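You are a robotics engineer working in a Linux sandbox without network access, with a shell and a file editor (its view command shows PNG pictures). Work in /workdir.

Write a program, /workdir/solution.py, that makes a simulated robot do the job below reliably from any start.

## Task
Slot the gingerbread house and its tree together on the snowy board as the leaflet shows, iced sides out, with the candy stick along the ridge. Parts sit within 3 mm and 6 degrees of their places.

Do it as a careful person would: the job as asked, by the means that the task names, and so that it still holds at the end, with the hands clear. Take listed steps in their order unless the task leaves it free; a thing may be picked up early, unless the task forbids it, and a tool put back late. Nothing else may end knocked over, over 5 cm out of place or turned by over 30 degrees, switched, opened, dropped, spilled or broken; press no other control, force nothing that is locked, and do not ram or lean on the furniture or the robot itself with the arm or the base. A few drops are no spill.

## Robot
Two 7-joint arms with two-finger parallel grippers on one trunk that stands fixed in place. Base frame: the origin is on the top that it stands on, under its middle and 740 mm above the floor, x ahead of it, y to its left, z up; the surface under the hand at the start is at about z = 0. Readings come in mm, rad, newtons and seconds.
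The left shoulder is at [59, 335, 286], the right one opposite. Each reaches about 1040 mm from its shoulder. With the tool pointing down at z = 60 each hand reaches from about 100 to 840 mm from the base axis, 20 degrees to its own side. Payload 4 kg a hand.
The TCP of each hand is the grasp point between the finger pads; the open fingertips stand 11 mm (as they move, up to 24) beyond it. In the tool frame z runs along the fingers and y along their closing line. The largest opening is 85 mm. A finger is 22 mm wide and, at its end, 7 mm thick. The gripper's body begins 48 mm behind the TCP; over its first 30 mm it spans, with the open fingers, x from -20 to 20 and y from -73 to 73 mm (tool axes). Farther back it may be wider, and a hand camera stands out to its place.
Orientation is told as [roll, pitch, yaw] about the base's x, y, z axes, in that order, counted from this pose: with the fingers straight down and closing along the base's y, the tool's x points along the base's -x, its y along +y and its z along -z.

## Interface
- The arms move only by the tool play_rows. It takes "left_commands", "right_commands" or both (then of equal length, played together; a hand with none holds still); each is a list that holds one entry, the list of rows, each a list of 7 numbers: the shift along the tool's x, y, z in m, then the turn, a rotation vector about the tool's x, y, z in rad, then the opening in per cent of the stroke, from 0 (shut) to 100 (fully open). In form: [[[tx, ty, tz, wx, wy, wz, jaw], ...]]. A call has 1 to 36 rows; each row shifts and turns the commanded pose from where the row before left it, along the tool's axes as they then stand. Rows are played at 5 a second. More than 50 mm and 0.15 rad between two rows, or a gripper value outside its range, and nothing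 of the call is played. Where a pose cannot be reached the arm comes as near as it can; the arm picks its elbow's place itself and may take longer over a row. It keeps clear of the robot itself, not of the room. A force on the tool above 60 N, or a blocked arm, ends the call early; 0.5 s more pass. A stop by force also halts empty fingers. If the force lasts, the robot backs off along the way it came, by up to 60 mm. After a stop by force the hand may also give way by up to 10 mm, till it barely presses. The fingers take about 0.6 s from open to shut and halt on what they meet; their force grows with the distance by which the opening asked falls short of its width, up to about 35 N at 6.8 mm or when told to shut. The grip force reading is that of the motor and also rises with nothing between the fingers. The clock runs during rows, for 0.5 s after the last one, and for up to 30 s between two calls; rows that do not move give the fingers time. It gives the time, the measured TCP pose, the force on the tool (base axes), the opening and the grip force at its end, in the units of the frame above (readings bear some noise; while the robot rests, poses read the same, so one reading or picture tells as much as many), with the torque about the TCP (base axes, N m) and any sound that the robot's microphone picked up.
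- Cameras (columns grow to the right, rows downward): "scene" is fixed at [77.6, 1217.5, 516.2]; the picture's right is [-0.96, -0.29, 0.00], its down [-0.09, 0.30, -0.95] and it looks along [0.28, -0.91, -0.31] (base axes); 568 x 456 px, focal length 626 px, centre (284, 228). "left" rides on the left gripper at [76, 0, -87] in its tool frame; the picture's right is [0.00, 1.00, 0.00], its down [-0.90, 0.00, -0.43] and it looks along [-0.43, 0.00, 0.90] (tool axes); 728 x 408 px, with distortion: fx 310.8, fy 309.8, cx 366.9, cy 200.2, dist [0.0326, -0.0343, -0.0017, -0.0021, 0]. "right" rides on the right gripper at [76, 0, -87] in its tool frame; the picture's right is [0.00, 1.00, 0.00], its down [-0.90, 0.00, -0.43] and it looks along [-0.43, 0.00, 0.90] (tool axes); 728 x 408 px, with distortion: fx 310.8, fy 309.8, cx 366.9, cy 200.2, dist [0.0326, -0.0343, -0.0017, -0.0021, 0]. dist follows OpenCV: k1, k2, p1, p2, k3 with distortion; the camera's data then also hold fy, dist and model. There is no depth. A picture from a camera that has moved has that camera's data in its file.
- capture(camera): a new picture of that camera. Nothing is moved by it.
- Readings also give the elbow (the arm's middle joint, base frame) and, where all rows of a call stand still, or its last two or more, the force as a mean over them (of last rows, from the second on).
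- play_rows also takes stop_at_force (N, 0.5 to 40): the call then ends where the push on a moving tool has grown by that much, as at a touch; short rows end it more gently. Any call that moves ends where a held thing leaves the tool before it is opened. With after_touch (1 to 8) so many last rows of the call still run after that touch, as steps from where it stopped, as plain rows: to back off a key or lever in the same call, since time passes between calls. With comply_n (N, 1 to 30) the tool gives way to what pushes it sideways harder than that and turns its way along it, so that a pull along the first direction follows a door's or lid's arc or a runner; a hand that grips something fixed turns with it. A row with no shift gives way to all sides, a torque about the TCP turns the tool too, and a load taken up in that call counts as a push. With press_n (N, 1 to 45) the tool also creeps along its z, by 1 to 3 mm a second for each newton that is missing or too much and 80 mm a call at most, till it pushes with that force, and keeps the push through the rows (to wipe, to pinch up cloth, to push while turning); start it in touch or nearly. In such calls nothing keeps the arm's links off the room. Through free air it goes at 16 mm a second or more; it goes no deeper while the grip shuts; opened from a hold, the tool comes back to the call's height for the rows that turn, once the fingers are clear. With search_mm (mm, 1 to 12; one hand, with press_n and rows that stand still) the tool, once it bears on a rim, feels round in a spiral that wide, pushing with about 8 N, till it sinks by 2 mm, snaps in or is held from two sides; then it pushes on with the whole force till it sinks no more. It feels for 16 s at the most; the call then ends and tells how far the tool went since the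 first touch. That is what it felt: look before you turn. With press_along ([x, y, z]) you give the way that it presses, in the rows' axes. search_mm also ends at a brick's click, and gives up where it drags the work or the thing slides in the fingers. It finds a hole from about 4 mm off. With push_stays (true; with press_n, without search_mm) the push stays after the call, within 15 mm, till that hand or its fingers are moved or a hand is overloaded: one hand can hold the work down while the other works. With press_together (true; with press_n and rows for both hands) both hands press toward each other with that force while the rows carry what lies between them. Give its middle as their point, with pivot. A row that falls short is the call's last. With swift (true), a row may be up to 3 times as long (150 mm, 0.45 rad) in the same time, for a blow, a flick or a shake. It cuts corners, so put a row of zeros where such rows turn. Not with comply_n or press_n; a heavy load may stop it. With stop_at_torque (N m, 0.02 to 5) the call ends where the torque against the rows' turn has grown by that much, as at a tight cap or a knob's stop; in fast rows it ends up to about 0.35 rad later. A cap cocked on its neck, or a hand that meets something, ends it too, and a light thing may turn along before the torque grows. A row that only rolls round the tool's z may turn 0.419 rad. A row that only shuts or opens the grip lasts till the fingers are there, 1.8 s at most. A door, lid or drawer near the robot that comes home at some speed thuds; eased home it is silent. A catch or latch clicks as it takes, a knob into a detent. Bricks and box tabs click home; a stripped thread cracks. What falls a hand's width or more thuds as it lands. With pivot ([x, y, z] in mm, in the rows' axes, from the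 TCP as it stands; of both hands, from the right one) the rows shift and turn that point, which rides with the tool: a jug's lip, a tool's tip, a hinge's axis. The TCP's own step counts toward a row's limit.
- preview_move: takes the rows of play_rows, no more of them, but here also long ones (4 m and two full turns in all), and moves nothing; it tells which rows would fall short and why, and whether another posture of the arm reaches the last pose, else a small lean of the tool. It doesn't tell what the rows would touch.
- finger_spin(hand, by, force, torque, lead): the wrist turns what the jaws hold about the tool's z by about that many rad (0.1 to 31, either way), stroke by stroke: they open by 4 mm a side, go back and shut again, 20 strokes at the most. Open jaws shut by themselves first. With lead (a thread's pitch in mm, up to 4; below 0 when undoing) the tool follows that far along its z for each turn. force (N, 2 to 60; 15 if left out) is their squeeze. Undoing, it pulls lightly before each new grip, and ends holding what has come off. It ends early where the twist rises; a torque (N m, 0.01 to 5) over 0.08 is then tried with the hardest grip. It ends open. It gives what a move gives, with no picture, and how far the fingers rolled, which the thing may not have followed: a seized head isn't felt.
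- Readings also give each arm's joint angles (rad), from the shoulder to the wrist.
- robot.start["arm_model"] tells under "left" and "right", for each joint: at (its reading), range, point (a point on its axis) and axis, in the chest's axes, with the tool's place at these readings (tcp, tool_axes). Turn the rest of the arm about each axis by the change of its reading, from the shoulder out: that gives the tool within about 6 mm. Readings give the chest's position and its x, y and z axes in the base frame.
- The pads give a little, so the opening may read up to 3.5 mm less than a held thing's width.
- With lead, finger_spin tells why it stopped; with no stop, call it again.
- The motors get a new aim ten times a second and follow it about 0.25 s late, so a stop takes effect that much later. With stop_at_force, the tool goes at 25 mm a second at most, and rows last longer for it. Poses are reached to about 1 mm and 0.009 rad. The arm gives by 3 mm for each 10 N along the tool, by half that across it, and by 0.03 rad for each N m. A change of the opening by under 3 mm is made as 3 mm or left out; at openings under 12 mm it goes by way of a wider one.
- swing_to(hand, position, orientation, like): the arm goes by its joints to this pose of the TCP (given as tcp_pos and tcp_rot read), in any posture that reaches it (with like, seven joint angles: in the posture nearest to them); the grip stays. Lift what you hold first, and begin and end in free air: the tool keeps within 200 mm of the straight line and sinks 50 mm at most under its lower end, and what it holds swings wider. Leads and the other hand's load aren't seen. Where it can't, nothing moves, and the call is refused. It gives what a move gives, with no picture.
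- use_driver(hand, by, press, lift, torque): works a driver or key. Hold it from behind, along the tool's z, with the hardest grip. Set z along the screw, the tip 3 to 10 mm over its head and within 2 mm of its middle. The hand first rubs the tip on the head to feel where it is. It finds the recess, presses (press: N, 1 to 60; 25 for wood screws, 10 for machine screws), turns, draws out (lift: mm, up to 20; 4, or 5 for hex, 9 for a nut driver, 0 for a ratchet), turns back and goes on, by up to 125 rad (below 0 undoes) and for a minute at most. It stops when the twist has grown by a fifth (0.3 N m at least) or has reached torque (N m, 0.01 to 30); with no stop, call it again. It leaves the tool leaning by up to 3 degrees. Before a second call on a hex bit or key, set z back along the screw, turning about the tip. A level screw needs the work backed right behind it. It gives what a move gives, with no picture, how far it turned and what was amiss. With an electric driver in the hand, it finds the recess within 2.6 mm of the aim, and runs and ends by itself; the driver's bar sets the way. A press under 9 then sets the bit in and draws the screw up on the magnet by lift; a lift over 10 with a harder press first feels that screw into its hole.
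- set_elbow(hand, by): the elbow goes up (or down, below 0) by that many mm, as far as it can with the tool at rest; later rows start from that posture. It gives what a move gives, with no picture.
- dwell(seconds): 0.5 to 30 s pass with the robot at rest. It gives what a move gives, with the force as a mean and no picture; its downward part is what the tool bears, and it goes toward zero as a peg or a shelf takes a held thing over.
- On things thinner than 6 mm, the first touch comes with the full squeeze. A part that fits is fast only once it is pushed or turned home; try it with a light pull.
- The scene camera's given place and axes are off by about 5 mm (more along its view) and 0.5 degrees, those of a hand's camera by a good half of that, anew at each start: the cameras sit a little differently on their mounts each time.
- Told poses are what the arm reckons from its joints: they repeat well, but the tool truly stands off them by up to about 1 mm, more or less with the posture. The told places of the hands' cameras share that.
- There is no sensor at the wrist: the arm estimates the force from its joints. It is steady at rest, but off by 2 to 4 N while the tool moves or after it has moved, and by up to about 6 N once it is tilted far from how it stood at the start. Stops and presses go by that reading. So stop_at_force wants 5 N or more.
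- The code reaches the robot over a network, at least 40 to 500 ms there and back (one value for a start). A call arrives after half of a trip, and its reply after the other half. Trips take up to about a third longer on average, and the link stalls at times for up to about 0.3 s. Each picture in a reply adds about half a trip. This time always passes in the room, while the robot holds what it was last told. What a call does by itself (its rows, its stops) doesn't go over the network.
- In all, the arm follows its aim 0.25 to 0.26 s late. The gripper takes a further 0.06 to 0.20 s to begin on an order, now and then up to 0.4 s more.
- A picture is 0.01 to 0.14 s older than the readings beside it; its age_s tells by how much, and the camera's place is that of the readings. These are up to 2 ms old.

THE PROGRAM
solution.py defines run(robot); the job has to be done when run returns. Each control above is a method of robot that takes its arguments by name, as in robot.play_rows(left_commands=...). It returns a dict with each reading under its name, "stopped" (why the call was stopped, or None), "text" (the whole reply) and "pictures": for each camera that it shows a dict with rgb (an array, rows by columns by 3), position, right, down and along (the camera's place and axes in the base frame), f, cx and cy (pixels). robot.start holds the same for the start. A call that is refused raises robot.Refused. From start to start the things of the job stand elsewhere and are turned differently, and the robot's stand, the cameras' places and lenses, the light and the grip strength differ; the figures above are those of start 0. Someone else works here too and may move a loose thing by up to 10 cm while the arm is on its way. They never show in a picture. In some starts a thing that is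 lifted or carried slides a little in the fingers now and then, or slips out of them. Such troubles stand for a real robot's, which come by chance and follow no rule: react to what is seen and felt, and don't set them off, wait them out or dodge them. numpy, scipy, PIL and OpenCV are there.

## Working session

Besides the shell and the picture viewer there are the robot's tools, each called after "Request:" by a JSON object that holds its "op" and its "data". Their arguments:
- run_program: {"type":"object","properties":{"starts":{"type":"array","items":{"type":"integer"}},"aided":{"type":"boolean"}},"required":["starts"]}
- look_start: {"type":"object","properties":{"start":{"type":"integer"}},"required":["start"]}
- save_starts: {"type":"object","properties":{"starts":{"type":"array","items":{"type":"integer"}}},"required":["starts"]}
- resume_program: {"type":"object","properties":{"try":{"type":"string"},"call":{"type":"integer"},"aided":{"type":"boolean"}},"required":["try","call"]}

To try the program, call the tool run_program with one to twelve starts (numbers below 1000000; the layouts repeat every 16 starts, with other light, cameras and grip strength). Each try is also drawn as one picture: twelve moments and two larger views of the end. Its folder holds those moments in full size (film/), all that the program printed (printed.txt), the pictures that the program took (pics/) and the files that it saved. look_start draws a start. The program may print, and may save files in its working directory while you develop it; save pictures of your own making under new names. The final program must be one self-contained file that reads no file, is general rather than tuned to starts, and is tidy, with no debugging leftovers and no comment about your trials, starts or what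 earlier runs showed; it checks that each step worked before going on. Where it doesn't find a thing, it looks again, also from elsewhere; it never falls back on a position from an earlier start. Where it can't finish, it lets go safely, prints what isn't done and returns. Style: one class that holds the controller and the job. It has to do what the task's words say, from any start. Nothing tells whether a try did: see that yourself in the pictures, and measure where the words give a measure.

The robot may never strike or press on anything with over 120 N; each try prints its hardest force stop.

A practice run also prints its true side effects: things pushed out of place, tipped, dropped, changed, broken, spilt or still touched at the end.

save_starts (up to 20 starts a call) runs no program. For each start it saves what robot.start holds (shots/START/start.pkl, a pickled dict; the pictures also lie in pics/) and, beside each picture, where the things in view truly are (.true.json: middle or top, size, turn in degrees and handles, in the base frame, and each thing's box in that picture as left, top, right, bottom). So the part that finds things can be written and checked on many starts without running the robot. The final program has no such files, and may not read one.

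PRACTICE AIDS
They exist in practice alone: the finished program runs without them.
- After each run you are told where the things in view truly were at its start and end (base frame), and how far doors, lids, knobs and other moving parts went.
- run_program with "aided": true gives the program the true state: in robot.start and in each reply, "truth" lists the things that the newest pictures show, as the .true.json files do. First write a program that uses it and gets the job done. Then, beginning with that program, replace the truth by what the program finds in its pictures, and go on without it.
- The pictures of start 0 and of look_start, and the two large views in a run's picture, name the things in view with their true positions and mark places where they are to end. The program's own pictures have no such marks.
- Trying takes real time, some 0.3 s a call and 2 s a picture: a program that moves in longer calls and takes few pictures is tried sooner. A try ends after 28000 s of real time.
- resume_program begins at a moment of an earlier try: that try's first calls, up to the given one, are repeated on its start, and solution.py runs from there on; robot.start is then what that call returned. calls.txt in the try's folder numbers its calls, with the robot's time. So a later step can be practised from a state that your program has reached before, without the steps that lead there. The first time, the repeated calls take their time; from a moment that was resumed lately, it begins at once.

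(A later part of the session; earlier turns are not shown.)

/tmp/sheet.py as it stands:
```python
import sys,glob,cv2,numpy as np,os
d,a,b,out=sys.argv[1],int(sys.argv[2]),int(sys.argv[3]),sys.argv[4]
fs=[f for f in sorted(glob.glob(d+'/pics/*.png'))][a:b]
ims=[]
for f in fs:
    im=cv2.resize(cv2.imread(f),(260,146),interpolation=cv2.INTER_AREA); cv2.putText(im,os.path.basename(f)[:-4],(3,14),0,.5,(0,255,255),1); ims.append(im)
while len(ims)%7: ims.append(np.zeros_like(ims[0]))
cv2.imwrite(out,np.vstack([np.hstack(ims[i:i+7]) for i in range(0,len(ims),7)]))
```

View /tmp/s56.png

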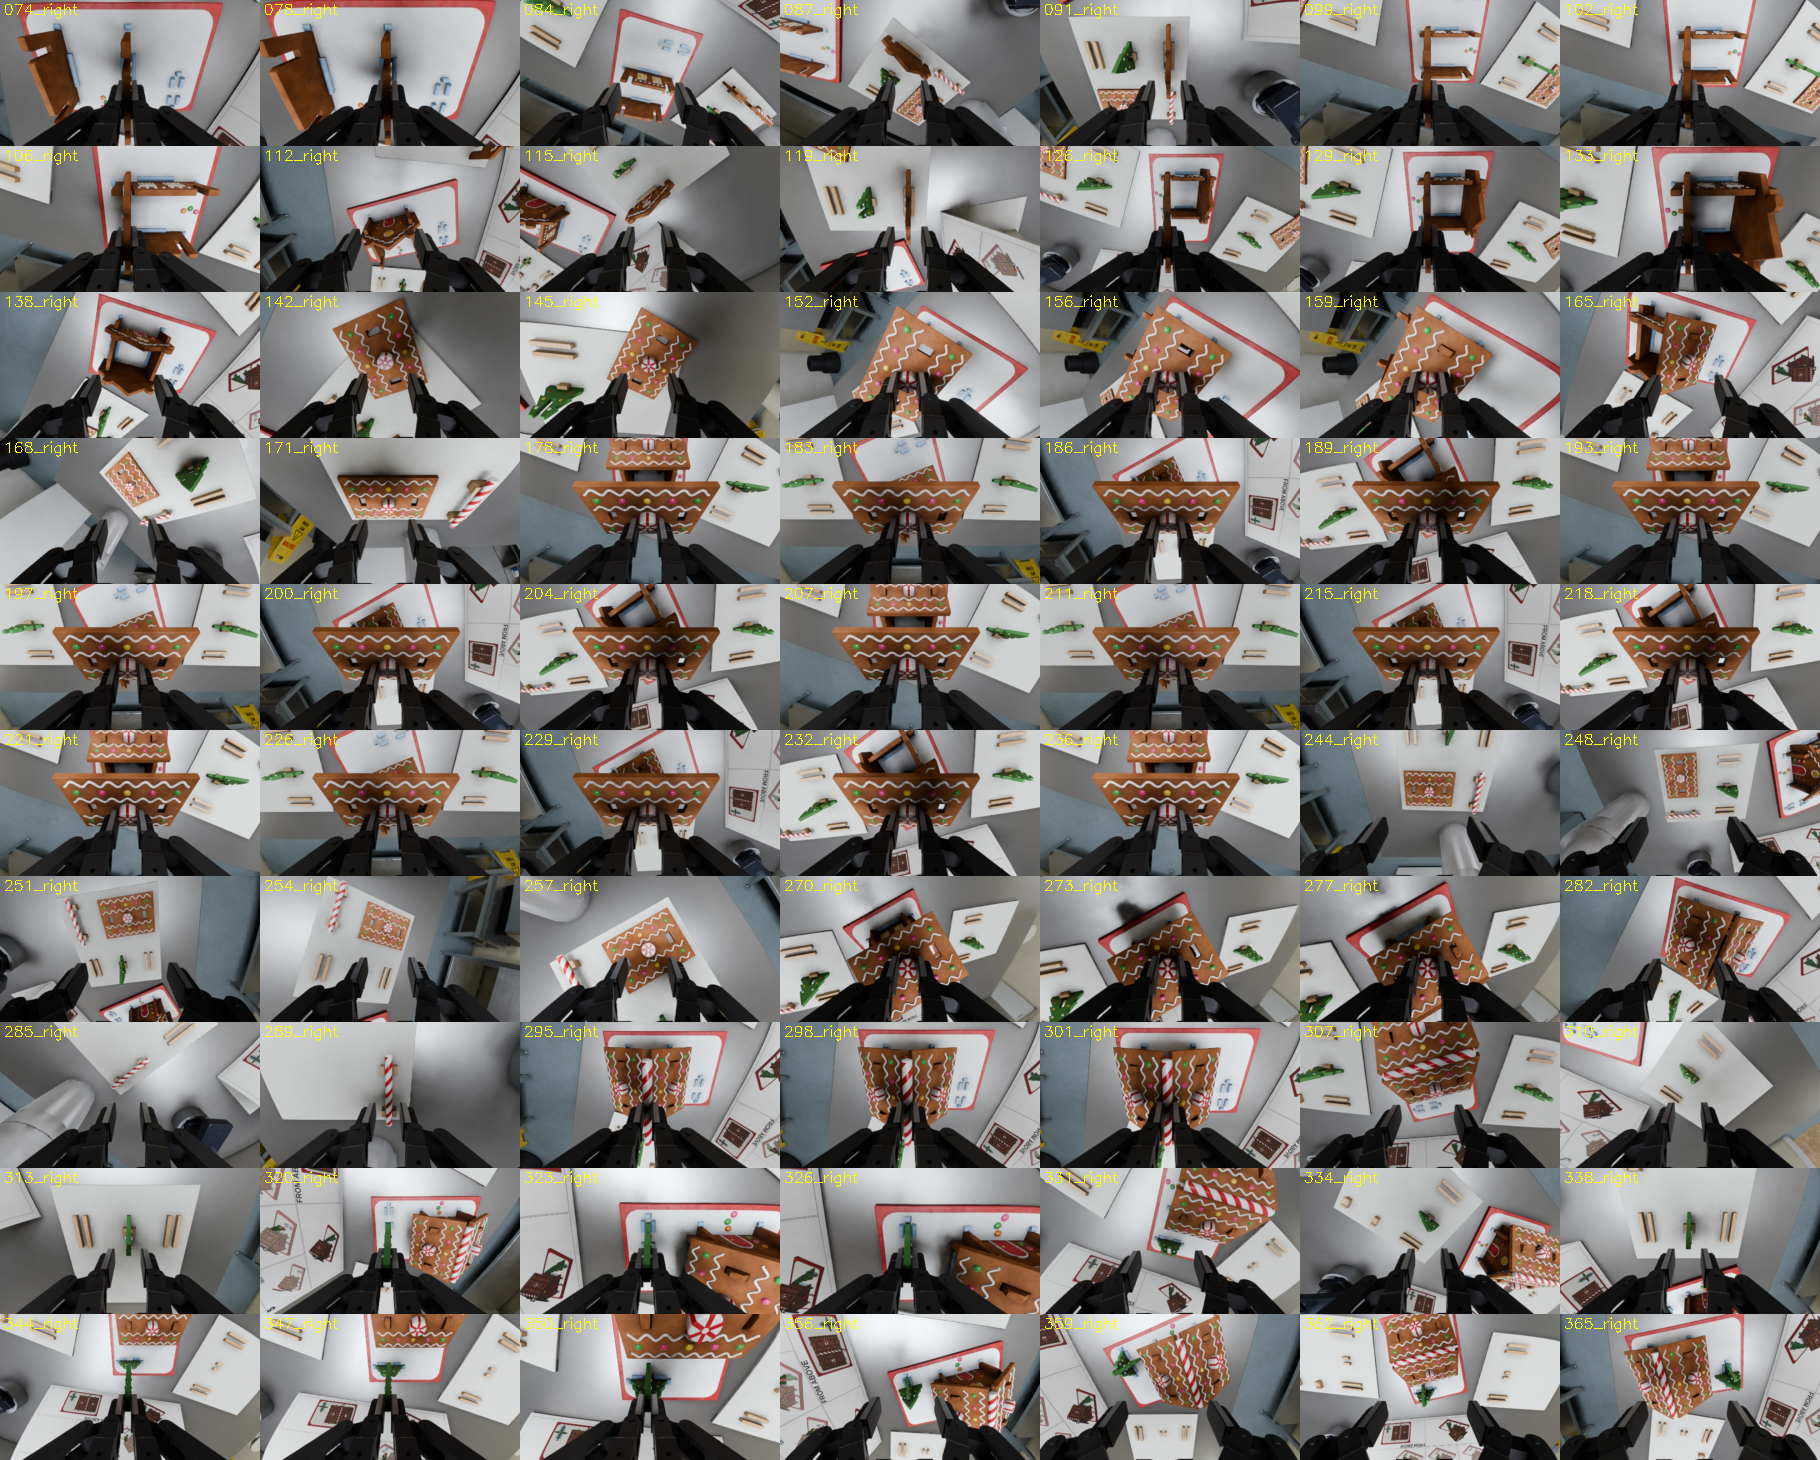

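View /tmp/s60.png

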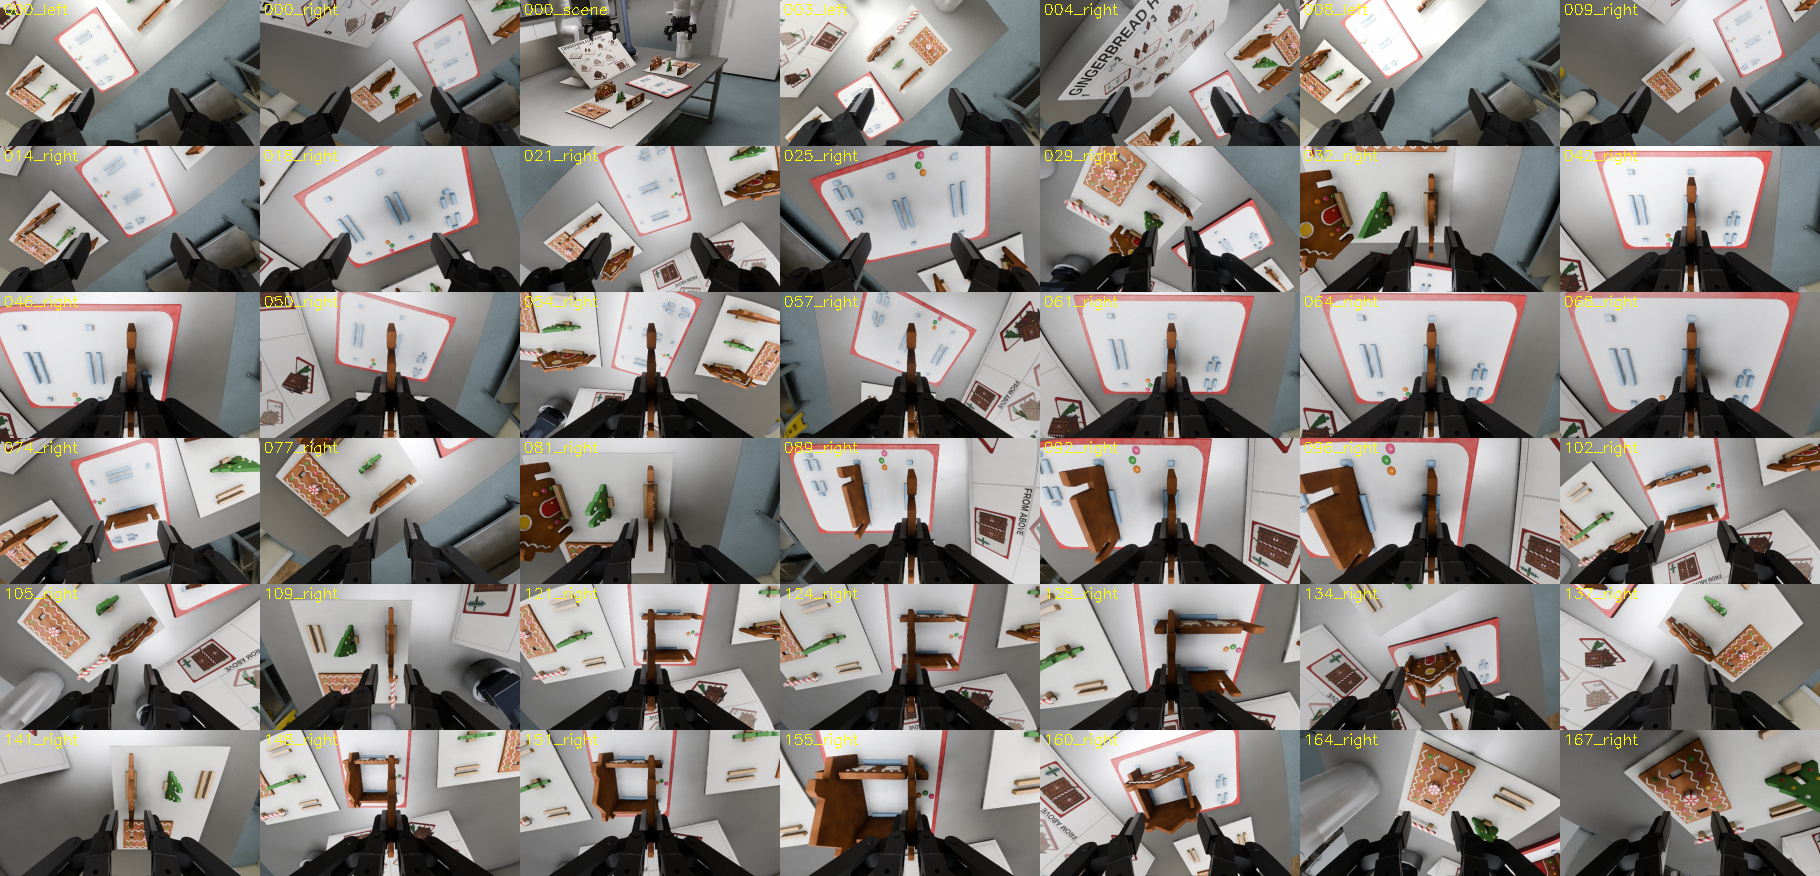

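```bash
cd /workdir && cp solution.py /tmp/solution_final.py && md5sum /tmp/solution_final.py && cat > solution.py <<'E'
def run(robot):
    print(robot.start['stopped'])
    print(robot.start['text'])
E
python3 /tmp/sheet.py runs/035_start57 0 200 /tmp/s57.png; sed -n 253,276p src/f_job.py; sed -n 342,401p src/f_job.py
```

```text
67bbf3ccb0bff39876543b15455814da  /tmp/solution_final.py
    def take(self, plan):
        """Measures a part from close by, grips it, and tells whether it is in the fingers."""
        hand, part, grip = plan.hand, plan.part, plan.grip
        if not self.close_in(hand, part, grip) or self.hand_gaps(part, part.pose, [grip]) < -2.5:
            return False
        if not has_fallen(part):
            self.stands[part.kind].append(part.pose)
        steps = [(part.pose @ grip.pose, None, 5)]
        if grip.lead:
            path = [part.pose @ grip.pose @ lead for lead in grip.lead]
            steps = [(shift(z=20) @ path[0], None, 10)] + [(pose, None, 3) for pose in path]
        self.play({hand: steps}, stop_at_force=8)
        short = norm(difference(steps[-1][0], self.tool(hand))[:3])
        if short > (10 if grip.lead else 4) or not self.squeeze(hand, grip):
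            self.let_go(hand, grip.opening)
            return False
        part.in_hand = inverse(grip.pose) if grip.lead else inverse(self.tool(hand)) @ part.pose
        part.in_hand[1, 3] -= apply(part.in_hand, apply(grip.pose, 15 * Z))[1]
        part.as_taken, self.held = part.in_hand, part
        return True

    def fetch(self, plan):
        return self.take(plan) and self.put(plan)

    def bring(self, plan, must_see_board):
        """Carries the held part to just short of its place, watching it and the board."""
        hand, part = plan.hand, plan.part
        top = max([apply(other.pose, HULLS[other.kind])[:, 2].max() for other in self.placed()], default=0)
        for over in (True, False):
            home = self.home(plan)
            goal = home @ shift(z=CONTACTS[part.kind][0] + 13)
            if over:
                goal = shift(z=max(top + 14 - apply(goal, HULLS[part.kind])[:, 2].min(), 25)) @ goal
            self.travel(hand, goal @ inverse(steered(part)))
            seen = [] if self.now["stopped"] else self.look_at_load(hand)
            if not seen or not (self.follow_board(seen) or not (over and must_see_board)):
                return False
            if norm(difference(home, self.home(plan))[:3]) > 4:
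                return False
        return True

    def slot_in(self, plan, aside):
        """Slides the held part home, slowly where it may catch, and stops when it meets a push."""
        hand, part = plan.hand, plan.part
        contacts, home, end = CONTACTS[part.kind], self.home(plan), -2.0
        if part.kind == "candy":                 # the fingertips under it would meet the roofs
            end = max(-apply(inverse(part.in_hand), np.array([(-11, 0, TIP), (11, 0, TIP)]))[:, 2].min() - 1, 0)

        way, levels = SHUFFLES.get(part.kind, (X, ()))
        legs = [(short, 1.4 * (-1) ** short, 1.6) for short in levels]
        legs += [(contacts[0] + 10, 0, 5)] * 2 + [(5 if part.kind in SHUFFLES else 3, 0, 5), (end, 0, 2)]
        for contact in contacts:
            legs += [(contact + 3, 0, 5), (max(contact - 3, end), 0, 3)]
        self.play({hand: [(home @ shift(*Z * short + Y * aside + way * swing) @ inverse(steered(part)), None, stride)
                          for short, swing, stride in sorted(legs, reverse=True) if short >= end]}, stop_at_force=7)
        views = self.look_at_load(hand)
        if not views:
            return False
        self.follow_board(views)
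        miss = inverse(self.home(plan)) @ part.pose
        short = miss[2, 3] + abs(miss[2, :2] @ SEATS[part.kind][:2]) * (part.kind == "roof")
        return norm(miss[:2, 3]) < 5 and short < {"roof": 4.5, "candy": end + 6}.get(part.kind, 7)

    def put(self, plan):
        """Brings the held part to its place, in several attempts if need be, and lets it go there."""
        hand, part = plan.hand, plan.part
        if plan.place is None:
            self.put_back(plan, plan.pose)
            part.spread = AS_IT_CAME
            return False
        for attempt, aside in enumerate((0, 0, 1.7, -1.7, 0)):
            self.draw_out(hand)
            board_known = attempt > 0 and self.follow_board(self.look_round(hand, self.board.pose[:, 3]))
            if self.holds(hand) and self.bring(plan, not board_known) and self.slot_in(plan, aside):
                break
            if not self.holds(hand):
                return False
        else:
            self.put_back(plan, ([self.home(plan)] + self.stands[part.kind])[-1])
            return False
        self.let_go(hand, plan.grip.opening)
        self.count_as_placed(part, plan.place)
        return self.check(hand, part)
```

Request:
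{"op": "resume_program", "data": {"try": "035_start59", "call": 157}}

```text
start 59: the program ran to its end; ended at 251 s after 0 calls; force stops 0; side effects: gh roof1 is still touched; picture: runs/036_start59/film.png
truly, at the start (base frame, mm): snowy cake board middle [465.0, 10.0, 11.0], turned 135.0 degrees; gingerbread side wall middle [673.0, -133.0, 38.0], turned 128.0 degrees; gingerbread gable middle [551.0, -229.0, 62.0], turned 128.0 degrees; gingerbread roof middle [723.0, -262.0, 18.0], turned 128.0 degrees; short biscuit tree middle [614.0, -180.0, 40.0], turned 128.0 degrees; gingerbread side wall middle [336.0, 209.0, 38.0], turned 135.0 degrees; gingerbread gable middle [226.0, 99.0, 62.0], turned 135.0 degrees; gingerbread roof middle [214.0, 274.0, 18.0], turned 135.0 degrees; tall biscuit tree middle [283.0, 156.0, 51.0], turned 135.0 degrees; candy stick middle [127.0, 191.0, 25.0], turned -136.0 degrees; gingerbread leaflet middle [240.0, -242.0, 133.0], turned 144.0 degrees; second gingerbread board middle [237.0, 194.0, 12.0], turned 135.0 degrees; first gingerbread board middle [647.0, -230.0, 10.0], turned 128.0 degrees
truly, at the end (base frame, mm): snowy cake board middle [465.0, 10.0, 11.0], turned 135.0 degrees; gingerbread side wall middle [522.0, -46.0, 44.0], turned 46.0 degrees; gingerbread gable middle [518.0, 14.0, 68.0], turned 136.0 degrees; gingerbread roof middle [520.0, -45.0, 99.0], turned 136.0 degrees; short biscuit tree middle [614.0, -180.0, 40.0], turned 128.0 degrees; gingerbread side wall middle [457.0, 17.0, 44.0], turned -134.0 degrees; gingerbread gable middle [462.0, -43.0, 68.0], turned -44.0 degrees; gingerbread roof middle [215.0, 275.0, 41.0], turned 135.0 degrees; tall biscuit tree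 middle [283.0, 156.0, 51.0], turned 135.0 degrees; candy stick middle [127.0, 191.0, 25.0], turned -135.0 degrees; second gingerbread board middle [237.0, 194.0, 12.0], turned 135.0 degrees
None
t: 250.6
left_tcp_pos: [330.6, 559.4, 345.6]
left_tcp_rot: [0.004, -0.002, 0.979]
left_ft_force: [-0.6, 0.3, -0.6]
left_ft_torque: [-0.06, 0.01, 0.22]
left_opening: 85.3
left_grip_force: 0.0
left_joint angles: [-0.909, 0.113, -0.234, 1.618, 0.03, 1.412, 2.836]
left_elbow: [84.1, 369.8, 704.1]
right_tcp_pos: [214.0, 273.9, 63.0]
right_tcp_rot: [0.002, -0.006, -2.353]
right_ft_force: [-0.5, -0.7, -1.4]
right_ft_torque: [-0.02, -0.1, -0.08]
right_opening: 21.5
right_grip_force: 2.5
right_joint angles: [1.262, 0.983, -0.126, 1.086, 0.117, 1.086, -0.599]
right_elbow: [170.8, 1.1, 520.0]
right joints allow a turn about the tool's z of: [2.967, -4.014]
chest position: [0.1, -0.1, 285.7]
chest axes: [[1.0, 0.0, 0.0], [0.0, 1.0, 0.0], [0.0, 0.0, 1.0]]
```

```bash
cd /workdir && sed -n 228,252p src/f_job.py; grep -n "def play" -A45 src/e_class.py | head -120; grep -n "roof" src/b_shapes.py src/a_head.py src/e_class.py src/d_arm.py | head -50; grep -h "squeeze" runs/0[23]*/trace.txt | awk '{print $4,$5,$6}' | sort | uniq -c | sort -k3 -n | awk '{printf "%s ", $0; if (NR%6==0) print ""}' | tail -40
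```

```text
    def squeeze(self, hand, grip):
        """Shuts the fingers a little farther each time till they feel a part: a hard grip dents it."""
        here, width = self.aim[hand], grip.width
        for under, enough in SQUEEZES:
            self.play({hand: [(here, min(width + 4, grip.opening), 5), (here, width - under, 5), (here, None, 5)]})
            if self.now[hand + "_opening"] > width + 1 or self.now[hand + "_grip_force"] < enough:
                self.wait()
            if self.now[hand + "_grip_force"] >= enough:
                return self.now[hand + "_opening"] < width + 2.5
        return False

    def holds(self, hand):
        return self.now[hand + "_grip_force"] > 0.9

    def let_go(self, hand, opening):
        """Opens the fingers where they are, and draws them back."""
        here, self.held, shut = self.aim[hand], None, self.now[hand + "_opening"]
        opening = max(opening, shut + 3.1)
        self.play({hand: [(here, opening, 5), (here, None, 5)]})
        for _ in range(4):
            if self.now[hand + "_opening"] > max(opening - 3, shut + 1.5):
                break
            self.wait()
        self.play({hand: [(here @ shift(z=-30), None, 15), (shift(z=20) @ here @ shift(z=-45), None, 30)]})

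206:    def play(self, steps, **options):
207-        """Plays the steps of one or both hands, and tells whether they ran to their end."""
208-        rows = {hand: self.rows(hand, steps[hand]) for hand in steps}
209-        length = max(map(len, rows.values()))
210-        for hand, own in rows.items():
211-            own += [([0.0] * 6 + [self.jaw[hand]], self.aim[hand])] * (length - len(own))
212-        for first in range(0, length, 36):
213-            commands = {hand + "_commands": [[row for row, _ in own[first:first + 36]]]
214-                        for hand, own in rows.items()}
215-            self.now = self.robot.play_rows(**commands, **options)
216-            if self.now["stopped"]:
217-                for hand in rows:
218-                    self.aim[hand] = self.tool(hand)
219-                return False
220-        arrived = True
221-        for hand in rows:
222-            miss = difference(self.aim[hand], self.tool(hand))
223-            near = norm(miss[:3]) < 4 and norm(miss[3:]) < 0.03
224-            if not (options and near):
225-                self.aim[hand] = self.aim[hand] @ offset(miss * (0.25 if near else 1))
226-            arrived &= near
227-        return arrived
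228-
229-    def ceiling(self, hand, poses):
230-        """The greatest height at which the arm still reaches each of these tool poses."""
231-        shoulder = self.arms[hand].shoulder
232-        wrist = poses[..., :3, 3] - WRIST * poses[..., :3, 2] - shoulder
233-        return poses[..., 2, 3] - wrist[..., 2] + np.sqrt(np.maximum(REACH ** 2 - norm(wrist[..., :2]) ** 2, 0))
234-
235-    def within_reach(self, hand, pose):
236-        """The pose, drawn in toward the shoulder if the arm would not reach it."""
237-        inward = unit((self.arms[hand].shoulder - pose[:3, 3]) * [1, 1, 0])
238-        poses = np.array([shift(*inward * step) @ pose for step in range(0, 400, 10)])
239-        return poses[np.argmax(self.ceiling(hand, poses) > pose[2, 3] + 5)]
240-
241-    def strain(self, hand, joints, points, poses):
242-        """A cost for each posture: for joints near their ends, a low arm and the robot in the way."""
243-        arm = self.arms[hand]
244-        margin = np.minimum(joints - arm.limits[:, 0], arm.limits[:, 1] - joints)
245-        cost = (np.maximum(1 - margin / 0.3, 0) ** 2 * [10, 10, 10, 25, 10, 20, 6]).sum(1)
246-        cost += 8 * np.maximum(1 - abs(joints[:, 5]) / 0.3, 0) + 3000 * np.maximum(-margin[:, 3], 0)
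247-        links = np.stack([points[:, 2], points[:, 3], (points[:, 3] + points[:, 5]) / 2], 1)
248-        cost += np.maximum([345, 345, 300] - points[:, [2, 3, 5], 2], 0).sum(1)
249-        balls = np.array([(0, 0, -10, 30), (82, 0, -101, 26), (0, 0, -90, 60), (0, 0, -170, 60), (0, 0, -290, 52)])
250-        centres = np.concatenate([balls[:, :3] @ poses[:, :3, :3].transpose(0, 2, 1)
251-                                  + poses[:, None, :3, 3], links], 1)
src/b_shapes.py:5:# foot; its iced face looks along -y.  A roof has z out of its iced face and y along the ridge.
src/b_shapes.py:9:PITCH = 40 * DEG                             # of the roof
src/b_shapes.py:94:    shapes["roof"] = [prism(box(46, 62), THICK, shift(z=THICK / 2), "brown"),
src/b_shapes.py:96:    shapes["roof"] += [prism(disc(3.5, 8), 0, shift(x, y, THICK + 0.7), "brown", "mark")
src/b_shapes.py:131:        "roof": [side @ shift(x, 0, z) @ turn(Y * PITCH) for side in both],
src/a_head.py:3:The parts go on in the leaflet's order: walls, gables, roofs, candy stick, short tree, tall tree.
src/e_class.py:6:OPENING = {"roof": 46.0, "candy": 28.0, **dict.fromkeys(PLATES, 30.0)}   # on the way to a part
src/e_class.py:7:WIDTH = {"roof": 21.4, "candy": 9.0, **dict.fromkeys(PLATES, THICK)}     # in the fingers
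src/e_class.py:32:    """A hold on a roof's knob with as much of it on the pads as can be, so that the roof hangs firm."""
src/e_class.py:35:    return make_grip("roof", turn(Z * heading) @ grip, 20 * abs(lean) + (1 + 10 * abs(lean)) * abs(np.cos(heading)))
src/e_class.py:39:    """Holds from above: on a roof's knob, across the candy stick, or on the faces of a plate."""
src/e_class.py:40:    if kind == "roof":
src/e_class.py:130:    """The pose in the hand by which a part is led home: a sagging roof gets its slope from the gables."""
src/e_class.py:131:    if part.kind != "roof":
src/e_class.py:145:COMES_AFTER = {"gable": "wall", "roof": "gable", "candy": "roof", "tall tree": "short tree"}
src/e_class.py:147:            "roof": (12,), "candy": (4,)}    # how far short of home a part may first catch
src/e_class.py:148:SHUFFLES = {"roof": (Y, range(12, 6, -1)),   # to and fro at these heights, a part finds its pegs or stops
src/e_class.py:151:         "roof": (0, 40, 0), "candy": (40, 0, 0)}        # a part rests here and just opposite
src/e_class.py:152:LEEWAY = {"roof": (5, 4, 3.5), "candy": (2.5, 6, 6),     # by how much these may seem to be off
src/e_class.py:443:            camera_low = part.kind == "roof" and put[2, 0] < 0
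      1 True 6.4 15.2N       1 True 6.5 17.4N       1 True 6.5 2.1N       1 True 6.5 2.3N       1 True 6.6 2.3N       1 True 6.6 2.6N 
      1 True 6.6 2.8N       1 True 6.6 3.3N       1 True 6.6 3.4N       1 True 6.6 3.5N       1 True 6.6 3.6N       1 True 6.6 3.7N 
      1 True 6.6 3.8N       1 True 6.6 4.2N       1 True 6.6 4.6N       2 True 6.6 4.3N       1 True 6.7 2.2N       1 True 6.7 2.7N 
      1 True 6.7 3.9N       1 True 6.7 4.1N       1 True 6.7 4.2N       1 True 6.7 4.3N       1 True 6.7 4.7N       1 True 6.7 4.9N 
      1 True 6.7 5.3N       1 True 6.7 5.4N       2 True 6.7 2.0N       2 True 6.7 3.0N       2 True 6.7 3.2N       2 True 6.7 3.4N 
      2 True 6.7 3.8N       2 True 6.7 4.4N       2 True 6.7 4.6N       3 True 6.7 2.1N       3 True 6.7 3.6N       3 True 6.7 4.0N 
      5 True 6.7 2.6N       5 True 6.7 2.9N       5 True 6.7 3.5N       6 True 6.7 2.4N       6 True 6.7 2.5N       7 True 6.7 2.3N 
      7 True 6.7 3.3N       7 True 6.7 3.7N       8 True 6.7 3.1N       1 True 6.8 14.9N       1 True 6.8 15.8N       1 True 6.8 4.1N 
      1 True 6.8 4.6N       1 True 6.8 4.7N       1 True 6.8 5.0N       1 True 6.8 5.3N       2 True 6.8 3.8N       2 True 6.8 4.3N 
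      3 True 6.8 3.9N       3 True 6.8 4.4N       3 True 6.8 4.5N       4 True 6.8 4.0N       5 True 6.8 2.7N       5 True 6.8 2.8N 
      5 True 6.8 3.2N       5 True 6.8 3.5N       6 True 6.8 2.9N       6 True 6.8 3.0N       6 True 6.8 3.1N       6 True 6.8 3.7N 
      6 True 6.8 4.2N       7 True 6.8 3.3N       7 True 6.8 3.6N      11 True 6.8 2.3N      11 True 6.8 3.4N      12 True 6.8 2.0N 
     12 True 6.8 2.4N      16 True 6.8 2.6N      17 True 6.8 2.1N      17 True 6.8 2.5N      20 True 6.8 2.2N       1 True 6.9 2.1N 
      1 True 6.9 2.2N       1 True 6.9 2.6N       1 True 6.9 2.9N       1 True 6.9 3.4N       1 True 6.9 4.3N       2 True 6.9 2.0N 
      2 True 6.9 2.3N       2 True 6.9 3.2N       2 True 6.9 3.9N       3 True 6.9 2.4N       3 True 6.9 3.0N       1 True 7.1 2.1N 
      1 True 7.1 2.2N       1 True 7.1 2.5N       1 True 7.1 3.0N       1 True 7.1 4.2N       2 True 7.1 2.3N       2 True 7.1 2.6N 
      1 True 7.2 1.9N       1 True 7.2 2.3N       1 True 7.2 2.9N       1 True 7.2 3.0N       1 True 7.2 3.4N       2 True 7.2 2.0N 
      2 True 7.2 2.1N       2 True 7.3 3.3N       1 True 7.9 12.7N       1 True 8.8 3.8N       1 True 9.1 4.2N       1 True 9.4 20.0N 
      1 True 9.5 17.6N       1 True 9.5 18.3N       1 True 9.5 18.7N       1 True 9.5 20.4N       1 True 9.5 23.7N       1 True 9.6 17.8N 
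      1 True 9.6 18.5N       1 True 9.6 2.5N       1 True 9.6 20.9N       1 True 9.6 22.4N       1 True 9.6 23.5N       1 True 9.6 24.6N 
      1 True 9.6 3.9N       2 True 9.6 20.5N       2 True 9.6 21.5N       3 True 9.6 17.9N       1 True 9.7 18.0N       1 True 9.7 21.9N 
      1 True 9.7 23.4N       1 True 9.9 21.1N       1 True 10.0 17.5N       1 True 10.0 18.4N       1 True 20.4 21.9N       1 True 20.7 2.6N 
      1 True 20.8 1.8N       1 True 20.8 2.0N       1 True 20.9 1.7N       1 True 20.9 2.8N       1 True 21.1 1.6N       1 True 21.1 2.5N 
      1 True 21.1 2.7N       1 True 21.1 2.9N       1 True 21.1 3.1N       1 True 21.1 3.3N       1 True 21.1 3.8N       2 True 21.1 2.2N 
      2 True 21.1 2.8N       3 True 21.1 2.6N       1 True 21.2 1.8N       1 True 21.2 2.8N       1 True 21.2 3.1N       2 True 21.2 1.7N 
      2 True 21.2 1.9N       2 True 21.2 2.2N       2 True 21.2 2.4N       3 True 21.2 2.1N       6 True 21.2 2.0N       1 True 21.3 2.1N 
      1 True 21.3 2.4N       1 True 21.3 2.5N       1 True 21.3 2.6N       1 True 21.3 2.9N       2 True 21.3 2.3N       1 True 21.4 2.0N 
      1 True 21.4 2.2N       1 True 21.6 2.0N       1 True 21.6 2.6N       1 True 21.6 2.7N       1 True 21.6 2.8N       1 True 21.6 3.4N 
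      3 True 21.6 2.4N       1 True 21.7 2.4N       1 True 21.7 2.7N       1 True 21.8 2.3N       1 True 49.2 2.5N       1 True 58.8 1.6N 
      1 True 58.8 2.7N       1 True 59.2 1.2N       1 True 59.2 1.4N       2 True 59.2 2.7N       1 True 59.3 1.7N       1 True 59.3 1.9N 
      1 True 59.3 2.2N       1 True 59.5 1.2N       1 True 59.5 2.3N       1 True 59.5 2.6N       1 True 59.5 3.0N       2 True 59.5 2.1N 
      1 True 59.6 1.4N       1 True 59.6 1.5N       1 True 59.6 1.7N       1 True 59.6 2.1N       1 True 59.7 1.7N       1 True 59.7 1.8N 
      1 True 59.7 2.0N       1 True 59.7 2.2N       2 True 59.7 1.2N       1 True 60.0 1.3N       1 True 60.0 1.4N       1 True 60.0 1.5N 
      1 True 60.0 1.6N       1 True 60.0 1.7N       1 True 60.0 1.8N       1 True 60.0 2.5N       1 True 60.0 3.4N       2 True 60.0 2.4N 
      1 True 60.1 2.3N       3 True 60.1 2.1N       1 True 60.4 2.8N       1 True 60.7 3.5N       1 True 60.9 3.0N       1 True 60.9 6.1N 
      1 True 60.9 6.2N       1 True 61.2 3.8N       1 True 61.5 4.6N       1 True 61.5 5.7N       1 True 62.1 5.3N       1 False 62.7 7.3N 
      1 False 78.7 0.0N       1 False 79.9 0.2N       1 False 80.0 0.0N       1 False 80.1 0.0N       1 False 80.1 0.1N       1 True 80.3 1.2N 
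      1 True 80.3 3.9N       2 True 80.3 2.3N       1 True 80.4 3.0N       1 True 80.6 1.2N       1 True 80.8 1.7N       1 True 80.8 2.2N 
      1 True 80.8 2.4N       1 True 80.8 2.5N       1 True 81.2 1.5N       1 True 81.2 1.6N       1 True 81.2 2.1N       1 True 81.2 3.0N 
      1 True 81.2 3.4N       1 True 81.3 3.3N       1 True 81.5 2.7N 
```

Request:
{"op": "resume_program", "data": {"try": "035_start59", "call": 154}}

```text
start 59: the program ran to its end; ended at 246 s after 0 calls; force stops 0; side effects: gh roof1 is still touched; picture: runs/037_start59/film.png
truly, at the start (base frame, mm): snowy cake board middle [465.0, 10.0, 11.0], turned 135.0 degrees; gingerbread side wall middle [673.0, -133.0, 38.0], turned 128.0 degrees; gingerbread gable middle [551.0, -229.0, 62.0], turned 128.0 degrees; gingerbread roof middle [723.0, -262.0, 18.0], turned 128.0 degrees; short biscuit tree middle [614.0, -180.0, 40.0], turned 128.0 degrees; gingerbread side wall middle [336.0, 209.0, 38.0], turned 135.0 degrees; gingerbread gable middle [226.0, 99.0, 62.0], turned 135.0 degrees; gingerbread roof middle [214.0, 274.0, 18.0], turned 135.0 degrees; tall biscuit tree middle [283.0, 156.0, 51.0], turned 135.0 degrees; candy stick middle [127.0, 191.0, 25.0], turned -136.0 degrees; gingerbread leaflet middle [240.0, -242.0, 133.0], turned 144.0 degrees; second gingerbread board middle [237.0, 194.0, 12.0], turned 135.0 degrees; first gingerbread board middle [647.0, -230.0, 10.0], turned 128.0 degrees
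truly, at the end (base frame, mm): snowy cake board middle [465.0, 10.0, 11.0], turned 135.0 degrees; gingerbread side wall middle [522.0, -46.0, 44.0], turned 46.0 degrees; gingerbread gable middle [518.0, 14.0, 68.0], turned 136.0 degrees; gingerbread roof middle [520.0, -45.0, 99.0], turned 136.0 degrees; short biscuit tree middle [614.0, -180.0, 40.0], turned 128.0 degrees; gingerbread side wall middle [457.0, 17.0, 44.0], turned -134.0 degrees; gingerbread gable middle [462.0, -43.0, 68.0], turned -44.0 degrees; gingerbread roof middle [214.0, 274.0, 18.0], turned 135.0 degrees; tall biscuit tree middle [283.0, 156.0, 51.0], turned 135.0 degrees; candy stick middle [127.0, 191.0, 25.0], turned -134.0 degrees; second gingerbread board middle [237.0, 194.0, 12.0], turned 135.0 degrees
None
t: 246.1
left_tcp_pos: [330.6, 559.4, 345.6]
left_tcp_rot: [0.004, -0.004, 0.979]
left_ft_force: [-0.7, 0.3, -0.6]
left_mean force: [-0.71, 0.29, -0.62]
left_ft_torque: [-0.05, 0.01, 0.22]
left_opening: 85.3
left_grip_force: 0.1
left_joint angles: [-0.909, 0.113, -0.234, 1.618, 0.03, 1.412, 2.836]
left_elbow: [83.9, 370.0, 704.1]
right_tcp_pos: [213.7, 273.9, 40.1]
right_tcp_rot: [0.002, -0.007, -2.353]
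right_ft_force: [0.2, -0.2, -0.7]
right_mean force: [0.22, -0.23, -0.59]
right_ft_torque: [0.01, -0.06, 0.13]
right_opening: 21.5
right_grip_force: 1.8
right_joint angles: [1.264, 1.014, -0.122, 1.1, 0.119, 1.044, -0.602]
right_elbow: [173.0, 8.0, 509.0]
chest position: [0.1, -0.1, 285.7]
chest axes: [[1.0, 0.0, 0.0], [0.0, 1.0, 0.0], [0.0, 0.0, 1.0]]
```

Request:
{"op": "resume_program", "data": {"try": "035_start59", "call": 156}}

```text
start 59: the program ran to its end; ended at 249 s after 0 calls; force stops 0; side effects: gh roof1 is still touched; picture: runs/038_start59/film.png
truly, at the start (base frame, mm): snowy cake board middle [465.0, 10.0, 11.0], turned 135.0 degrees; gingerbread side wall middle [673.0, -133.0, 38.0], turned 128.0 degrees; gingerbread gable middle [551.0, -229.0, 62.0], turned 128.0 degrees; gingerbread roof middle [723.0, -262.0, 18.0], turned 128.0 degrees; short biscuit tree middle [614.0, -180.0, 40.0], turned 128.0 degrees; gingerbread side wall middle [336.0, 209.0, 38.0], turned 135.0 degrees; gingerbread gable middle [226.0, 99.0, 62.0], turned 135.0 degrees; gingerbread roof middle [214.0, 274.0, 18.0], turned 135.0 degrees; tall biscuit tree middle [283.0, 156.0, 51.0], turned 135.0 degrees; candy stick middle [127.0, 191.0, 25.0], turned -136.0 degrees; gingerbread leaflet middle [240.0, -242.0, 133.0], turned 144.0 degrees; second gingerbread board middle [237.0, 194.0, 12.0], turned 135.0 degrees; first gingerbread board middle [647.0, -230.0, 10.0], turned 128.0 degrees
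truly, at the end (base frame, mm): snowy cake board middle [465.0, 10.0, 11.0], turned 135.0 degrees; gingerbread side wall middle [522.0, -46.0, 44.0], turned 46.0 degrees; gingerbread gable middle [518.0, 14.0, 68.0], turned 136.0 degrees; gingerbread roof middle [520.0, -45.0, 99.0], turned 136.0 degrees; gingerbread side wall middle [457.0, 17.0, 44.0], turned -134.0 degrees; gingerbread gable middle [462.0, -43.0, 68.0], turned -44.0 degrees; gingerbread roof middle [215.0, 274.0, 18.0], turned 135.0 degrees; tall biscuit tree middle [283.0, 156.0, 51.0], turned 135.0 degrees; candy stick middle [127.0, 191.0, 25.0], turned -135.0 degrees; second gingerbread board middle [237.0, 194.0, 12.0], turned 135.0 degrees
None
t: 249.1
left_tcp_pos: [330.6, 559.4, 345.6]
left_tcp_rot: [0.002, -0.004, 0.979]
left_ft_force: [-0.7, 0.3, -0.6]
left_mean force: [-0.69, 0.29, -0.59]
left_ft_torque: [-0.05, 0.01, 0.22]
left_opening: 85.3
left_grip_force: 0.1
left_joint angles: [-0.909, 0.113, -0.234, 1.618, 0.03, 1.412, 2.836]
left_elbow: [83.9, 370.0, 704.1]
right_tcp_pos: [214.0, 273.0, 39.9]
right_tcp_rot: [0.002, -0.007, -2.353]
right_ft_force: [0.0, -0.4, -0.7]
right_mean force: [-0.04, -0.36, -0.74]
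right_ft_torque: [-0.09, 0.0, -0.05]
right_opening: 21.5
right_grip_force: 2.1
right_joint angles: [1.264, 1.012, -0.122, 1.103, 0.119, 1.04, -0.602]
right_elbow: [173.0, 8.0, 510.0]
chest position: [0.1, -0.1, 285.7]
chest axes: [[1.0, 0.0, 0.0], [0.0, 1.0, 0.0], [0.0, 0.0, 1.0]]
```

Request:
{"op": "resume_program", "data": {"try": "035_start59", "call": 158}}

```text
start 59: the program ran to its end; ended at 254 s after 0 calls; force stops 0; side effects: gh roof1 is still touched; picture: runs/039_start59/film.png
truly, at the start (base frame, mm): snowy cake board middle [465.0, 10.0, 11.0], turned 135.0 degrees; gingerbread side wall middle [673.0, -133.0, 38.0], turned 128.0 degrees; gingerbread gable middle [551.0, -229.0, 62.0], turned 128.0 degrees; gingerbread roof middle [723.0, -262.0, 18.0], turned 128.0 degrees; short biscuit tree middle [614.0, -180.0, 40.0], turned 128.0 degrees; gingerbread side wall middle [336.0, 209.0, 38.0], turned 135.0 degrees; gingerbread gable middle [226.0, 99.0, 62.0], turned 135.0 degrees; gingerbread roof middle [214.0, 274.0, 18.0], turned 135.0 degrees; tall biscuit tree middle [283.0, 156.0, 51.0], turned 135.0 degrees; candy stick middle [127.0, 191.0, 25.0], turned -136.0 degrees; gingerbread leaflet middle [240.0, -242.0, 133.0], turned 144.0 degrees; second gingerbread board middle [237.0, 194.0, 12.0], turned 135.0 degrees; first gingerbread board middle [647.0, -230.0, 10.0], turned 128.0 degrees
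truly, at the end (base frame, mm): snowy cake board middle [465.0, 10.0, 11.0], turned 135.0 degrees; gingerbread side wall middle [522.0, -46.0, 44.0], turned 46.0 degrees; gingerbread gable middle [518.0, 14.0, 68.0], turned 136.0 degrees; gingerbread roof middle [520.0, -45.0, 99.0], turned 136.0 degrees; gingerbread side wall middle [457.0, 17.0, 44.0], turned -134.0 degrees; gingerbread gable middle [462.0, -43.0, 68.0], turned -44.0 degrees; gingerbread roof middle [448.0, 27.0, 178.0], turned 135.0 degrees; tall biscuit tree middle [283.0, 156.0, 51.0], turned 135.0 degrees; candy stick middle [127.0, 191.0, 25.0], turned -135.0 degrees; second gingerbread board middle [237.0, 194.0, 12.0], turned 135.0 degrees; gingerbread leaflet middle [240.0, -242.0, 133.0], turned 144.0 degrees; first gingerbread board middle [647.0, -230.0, 10.0], turned 128.0 degrees
None
t: 254.3
left_tcp_pos: [330.6, 559.4, 345.6]
left_tcp_rot: [0.004, -0.004, 0.979]
left_ft_force: [-0.6, 0.4, -0.5]
left_ft_torque: [-0.07, 0.0, 0.23]
left_opening: 85.3
left_grip_force: 0.0
left_joint angles: [-0.909, 0.113, -0.234, 1.618, 0.03, 1.412, 2.836]
left_elbow: [84.1, 369.8, 704.1]
right_tcp_pos: [436.8, 35.2, 195.2]
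right_tcp_rot: [0.7, 0.0, -2.346]
right_ft_force: [0.0, -2.0, -2.2]
right_ft_torque: [0.05, 0.02, 0.18]
right_opening: 21.5
right_grip_force: 2.5
right_joint angles: [1.244, 0.752, 0.202, 1.367, 0.552, 1.3, -0.51]
right_elbow: [156.8, -58.9, 592.0]
right joints allow a turn about the tool's z of: [3.665, -3.84]
chest position: [0.1, -0.1, 285.7]
chest axes: [[1.0, 0.0, 0.0], [0.0, 1.0, 0.0], [0.0, 0.0, 1.0]]
```

```bash
cd /workdir && cp /tmp/solution_final.py solution.py && md5sum solution.py runs/035_start59/solution.py runs/034_start46/solution.py && python3 -c "import ast;ast.parse(open('solution.py').read());print('parses')" && grep -nE "open\(|pickle|truth|import " solution.py
# a search for a lost part shows as pictures of both hands after the opening survey
for d in runs/034_start* runs/035_start*; do echo "$d calls $(wc -l < $d/calls.txt) | $(ls $d/pics/*.png | xargs -n1 basename | awk -F'[_.]' '$1>30{c[$2]++} END{printf "left %d right %d", c["left"], c["right"]}')"; done
```

```text
67bbf3ccb0bff39876543b15455814da  solution.py
67bbf3ccb0bff39876543b15455814da  runs/035_start59/solution.py
67bbf3ccb0bff39876543b15455814da  runs/034_start46/solution.py
parses
8:from itertools import product
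9:from types import SimpleNamespace as Record
11:import cv2
12:import numpy as np
13:from scipy.optimize import linprog
14:from scipy.spatial.transform import Rotation
runs/034_start46 calls 257 | left 0 right 59
runs/034_start47 calls 245 | left 0 right 56
runs/034_start48 calls 255 | left 0 right 59
runs/034_start49 calls 259 | left 0 right 60
runs/034_start50 calls 293 | left 0 right 72
runs/034_start51 calls 255 | left 60 right 0
runs/034_start52 calls 257 | left 0 right 59
runs/034_start53 calls 270 | left 28 right 37
runs/034_start54 calls 322 | left 0 right 78
runs/034_start55 calls 269 | left 0 right 65
runs/035_start56 calls 322 | left 0 right 78
runs/035_start57 calls 274 | left 0 right 65
runs/035_start58 calls 263 | left 0 right 60
runs/035_start59 calls 366 | left 18 right 74
runs/035_start60 calls 277 | left 0 right 64
runs/035_start61 calls 263 | left 10 right 51
```

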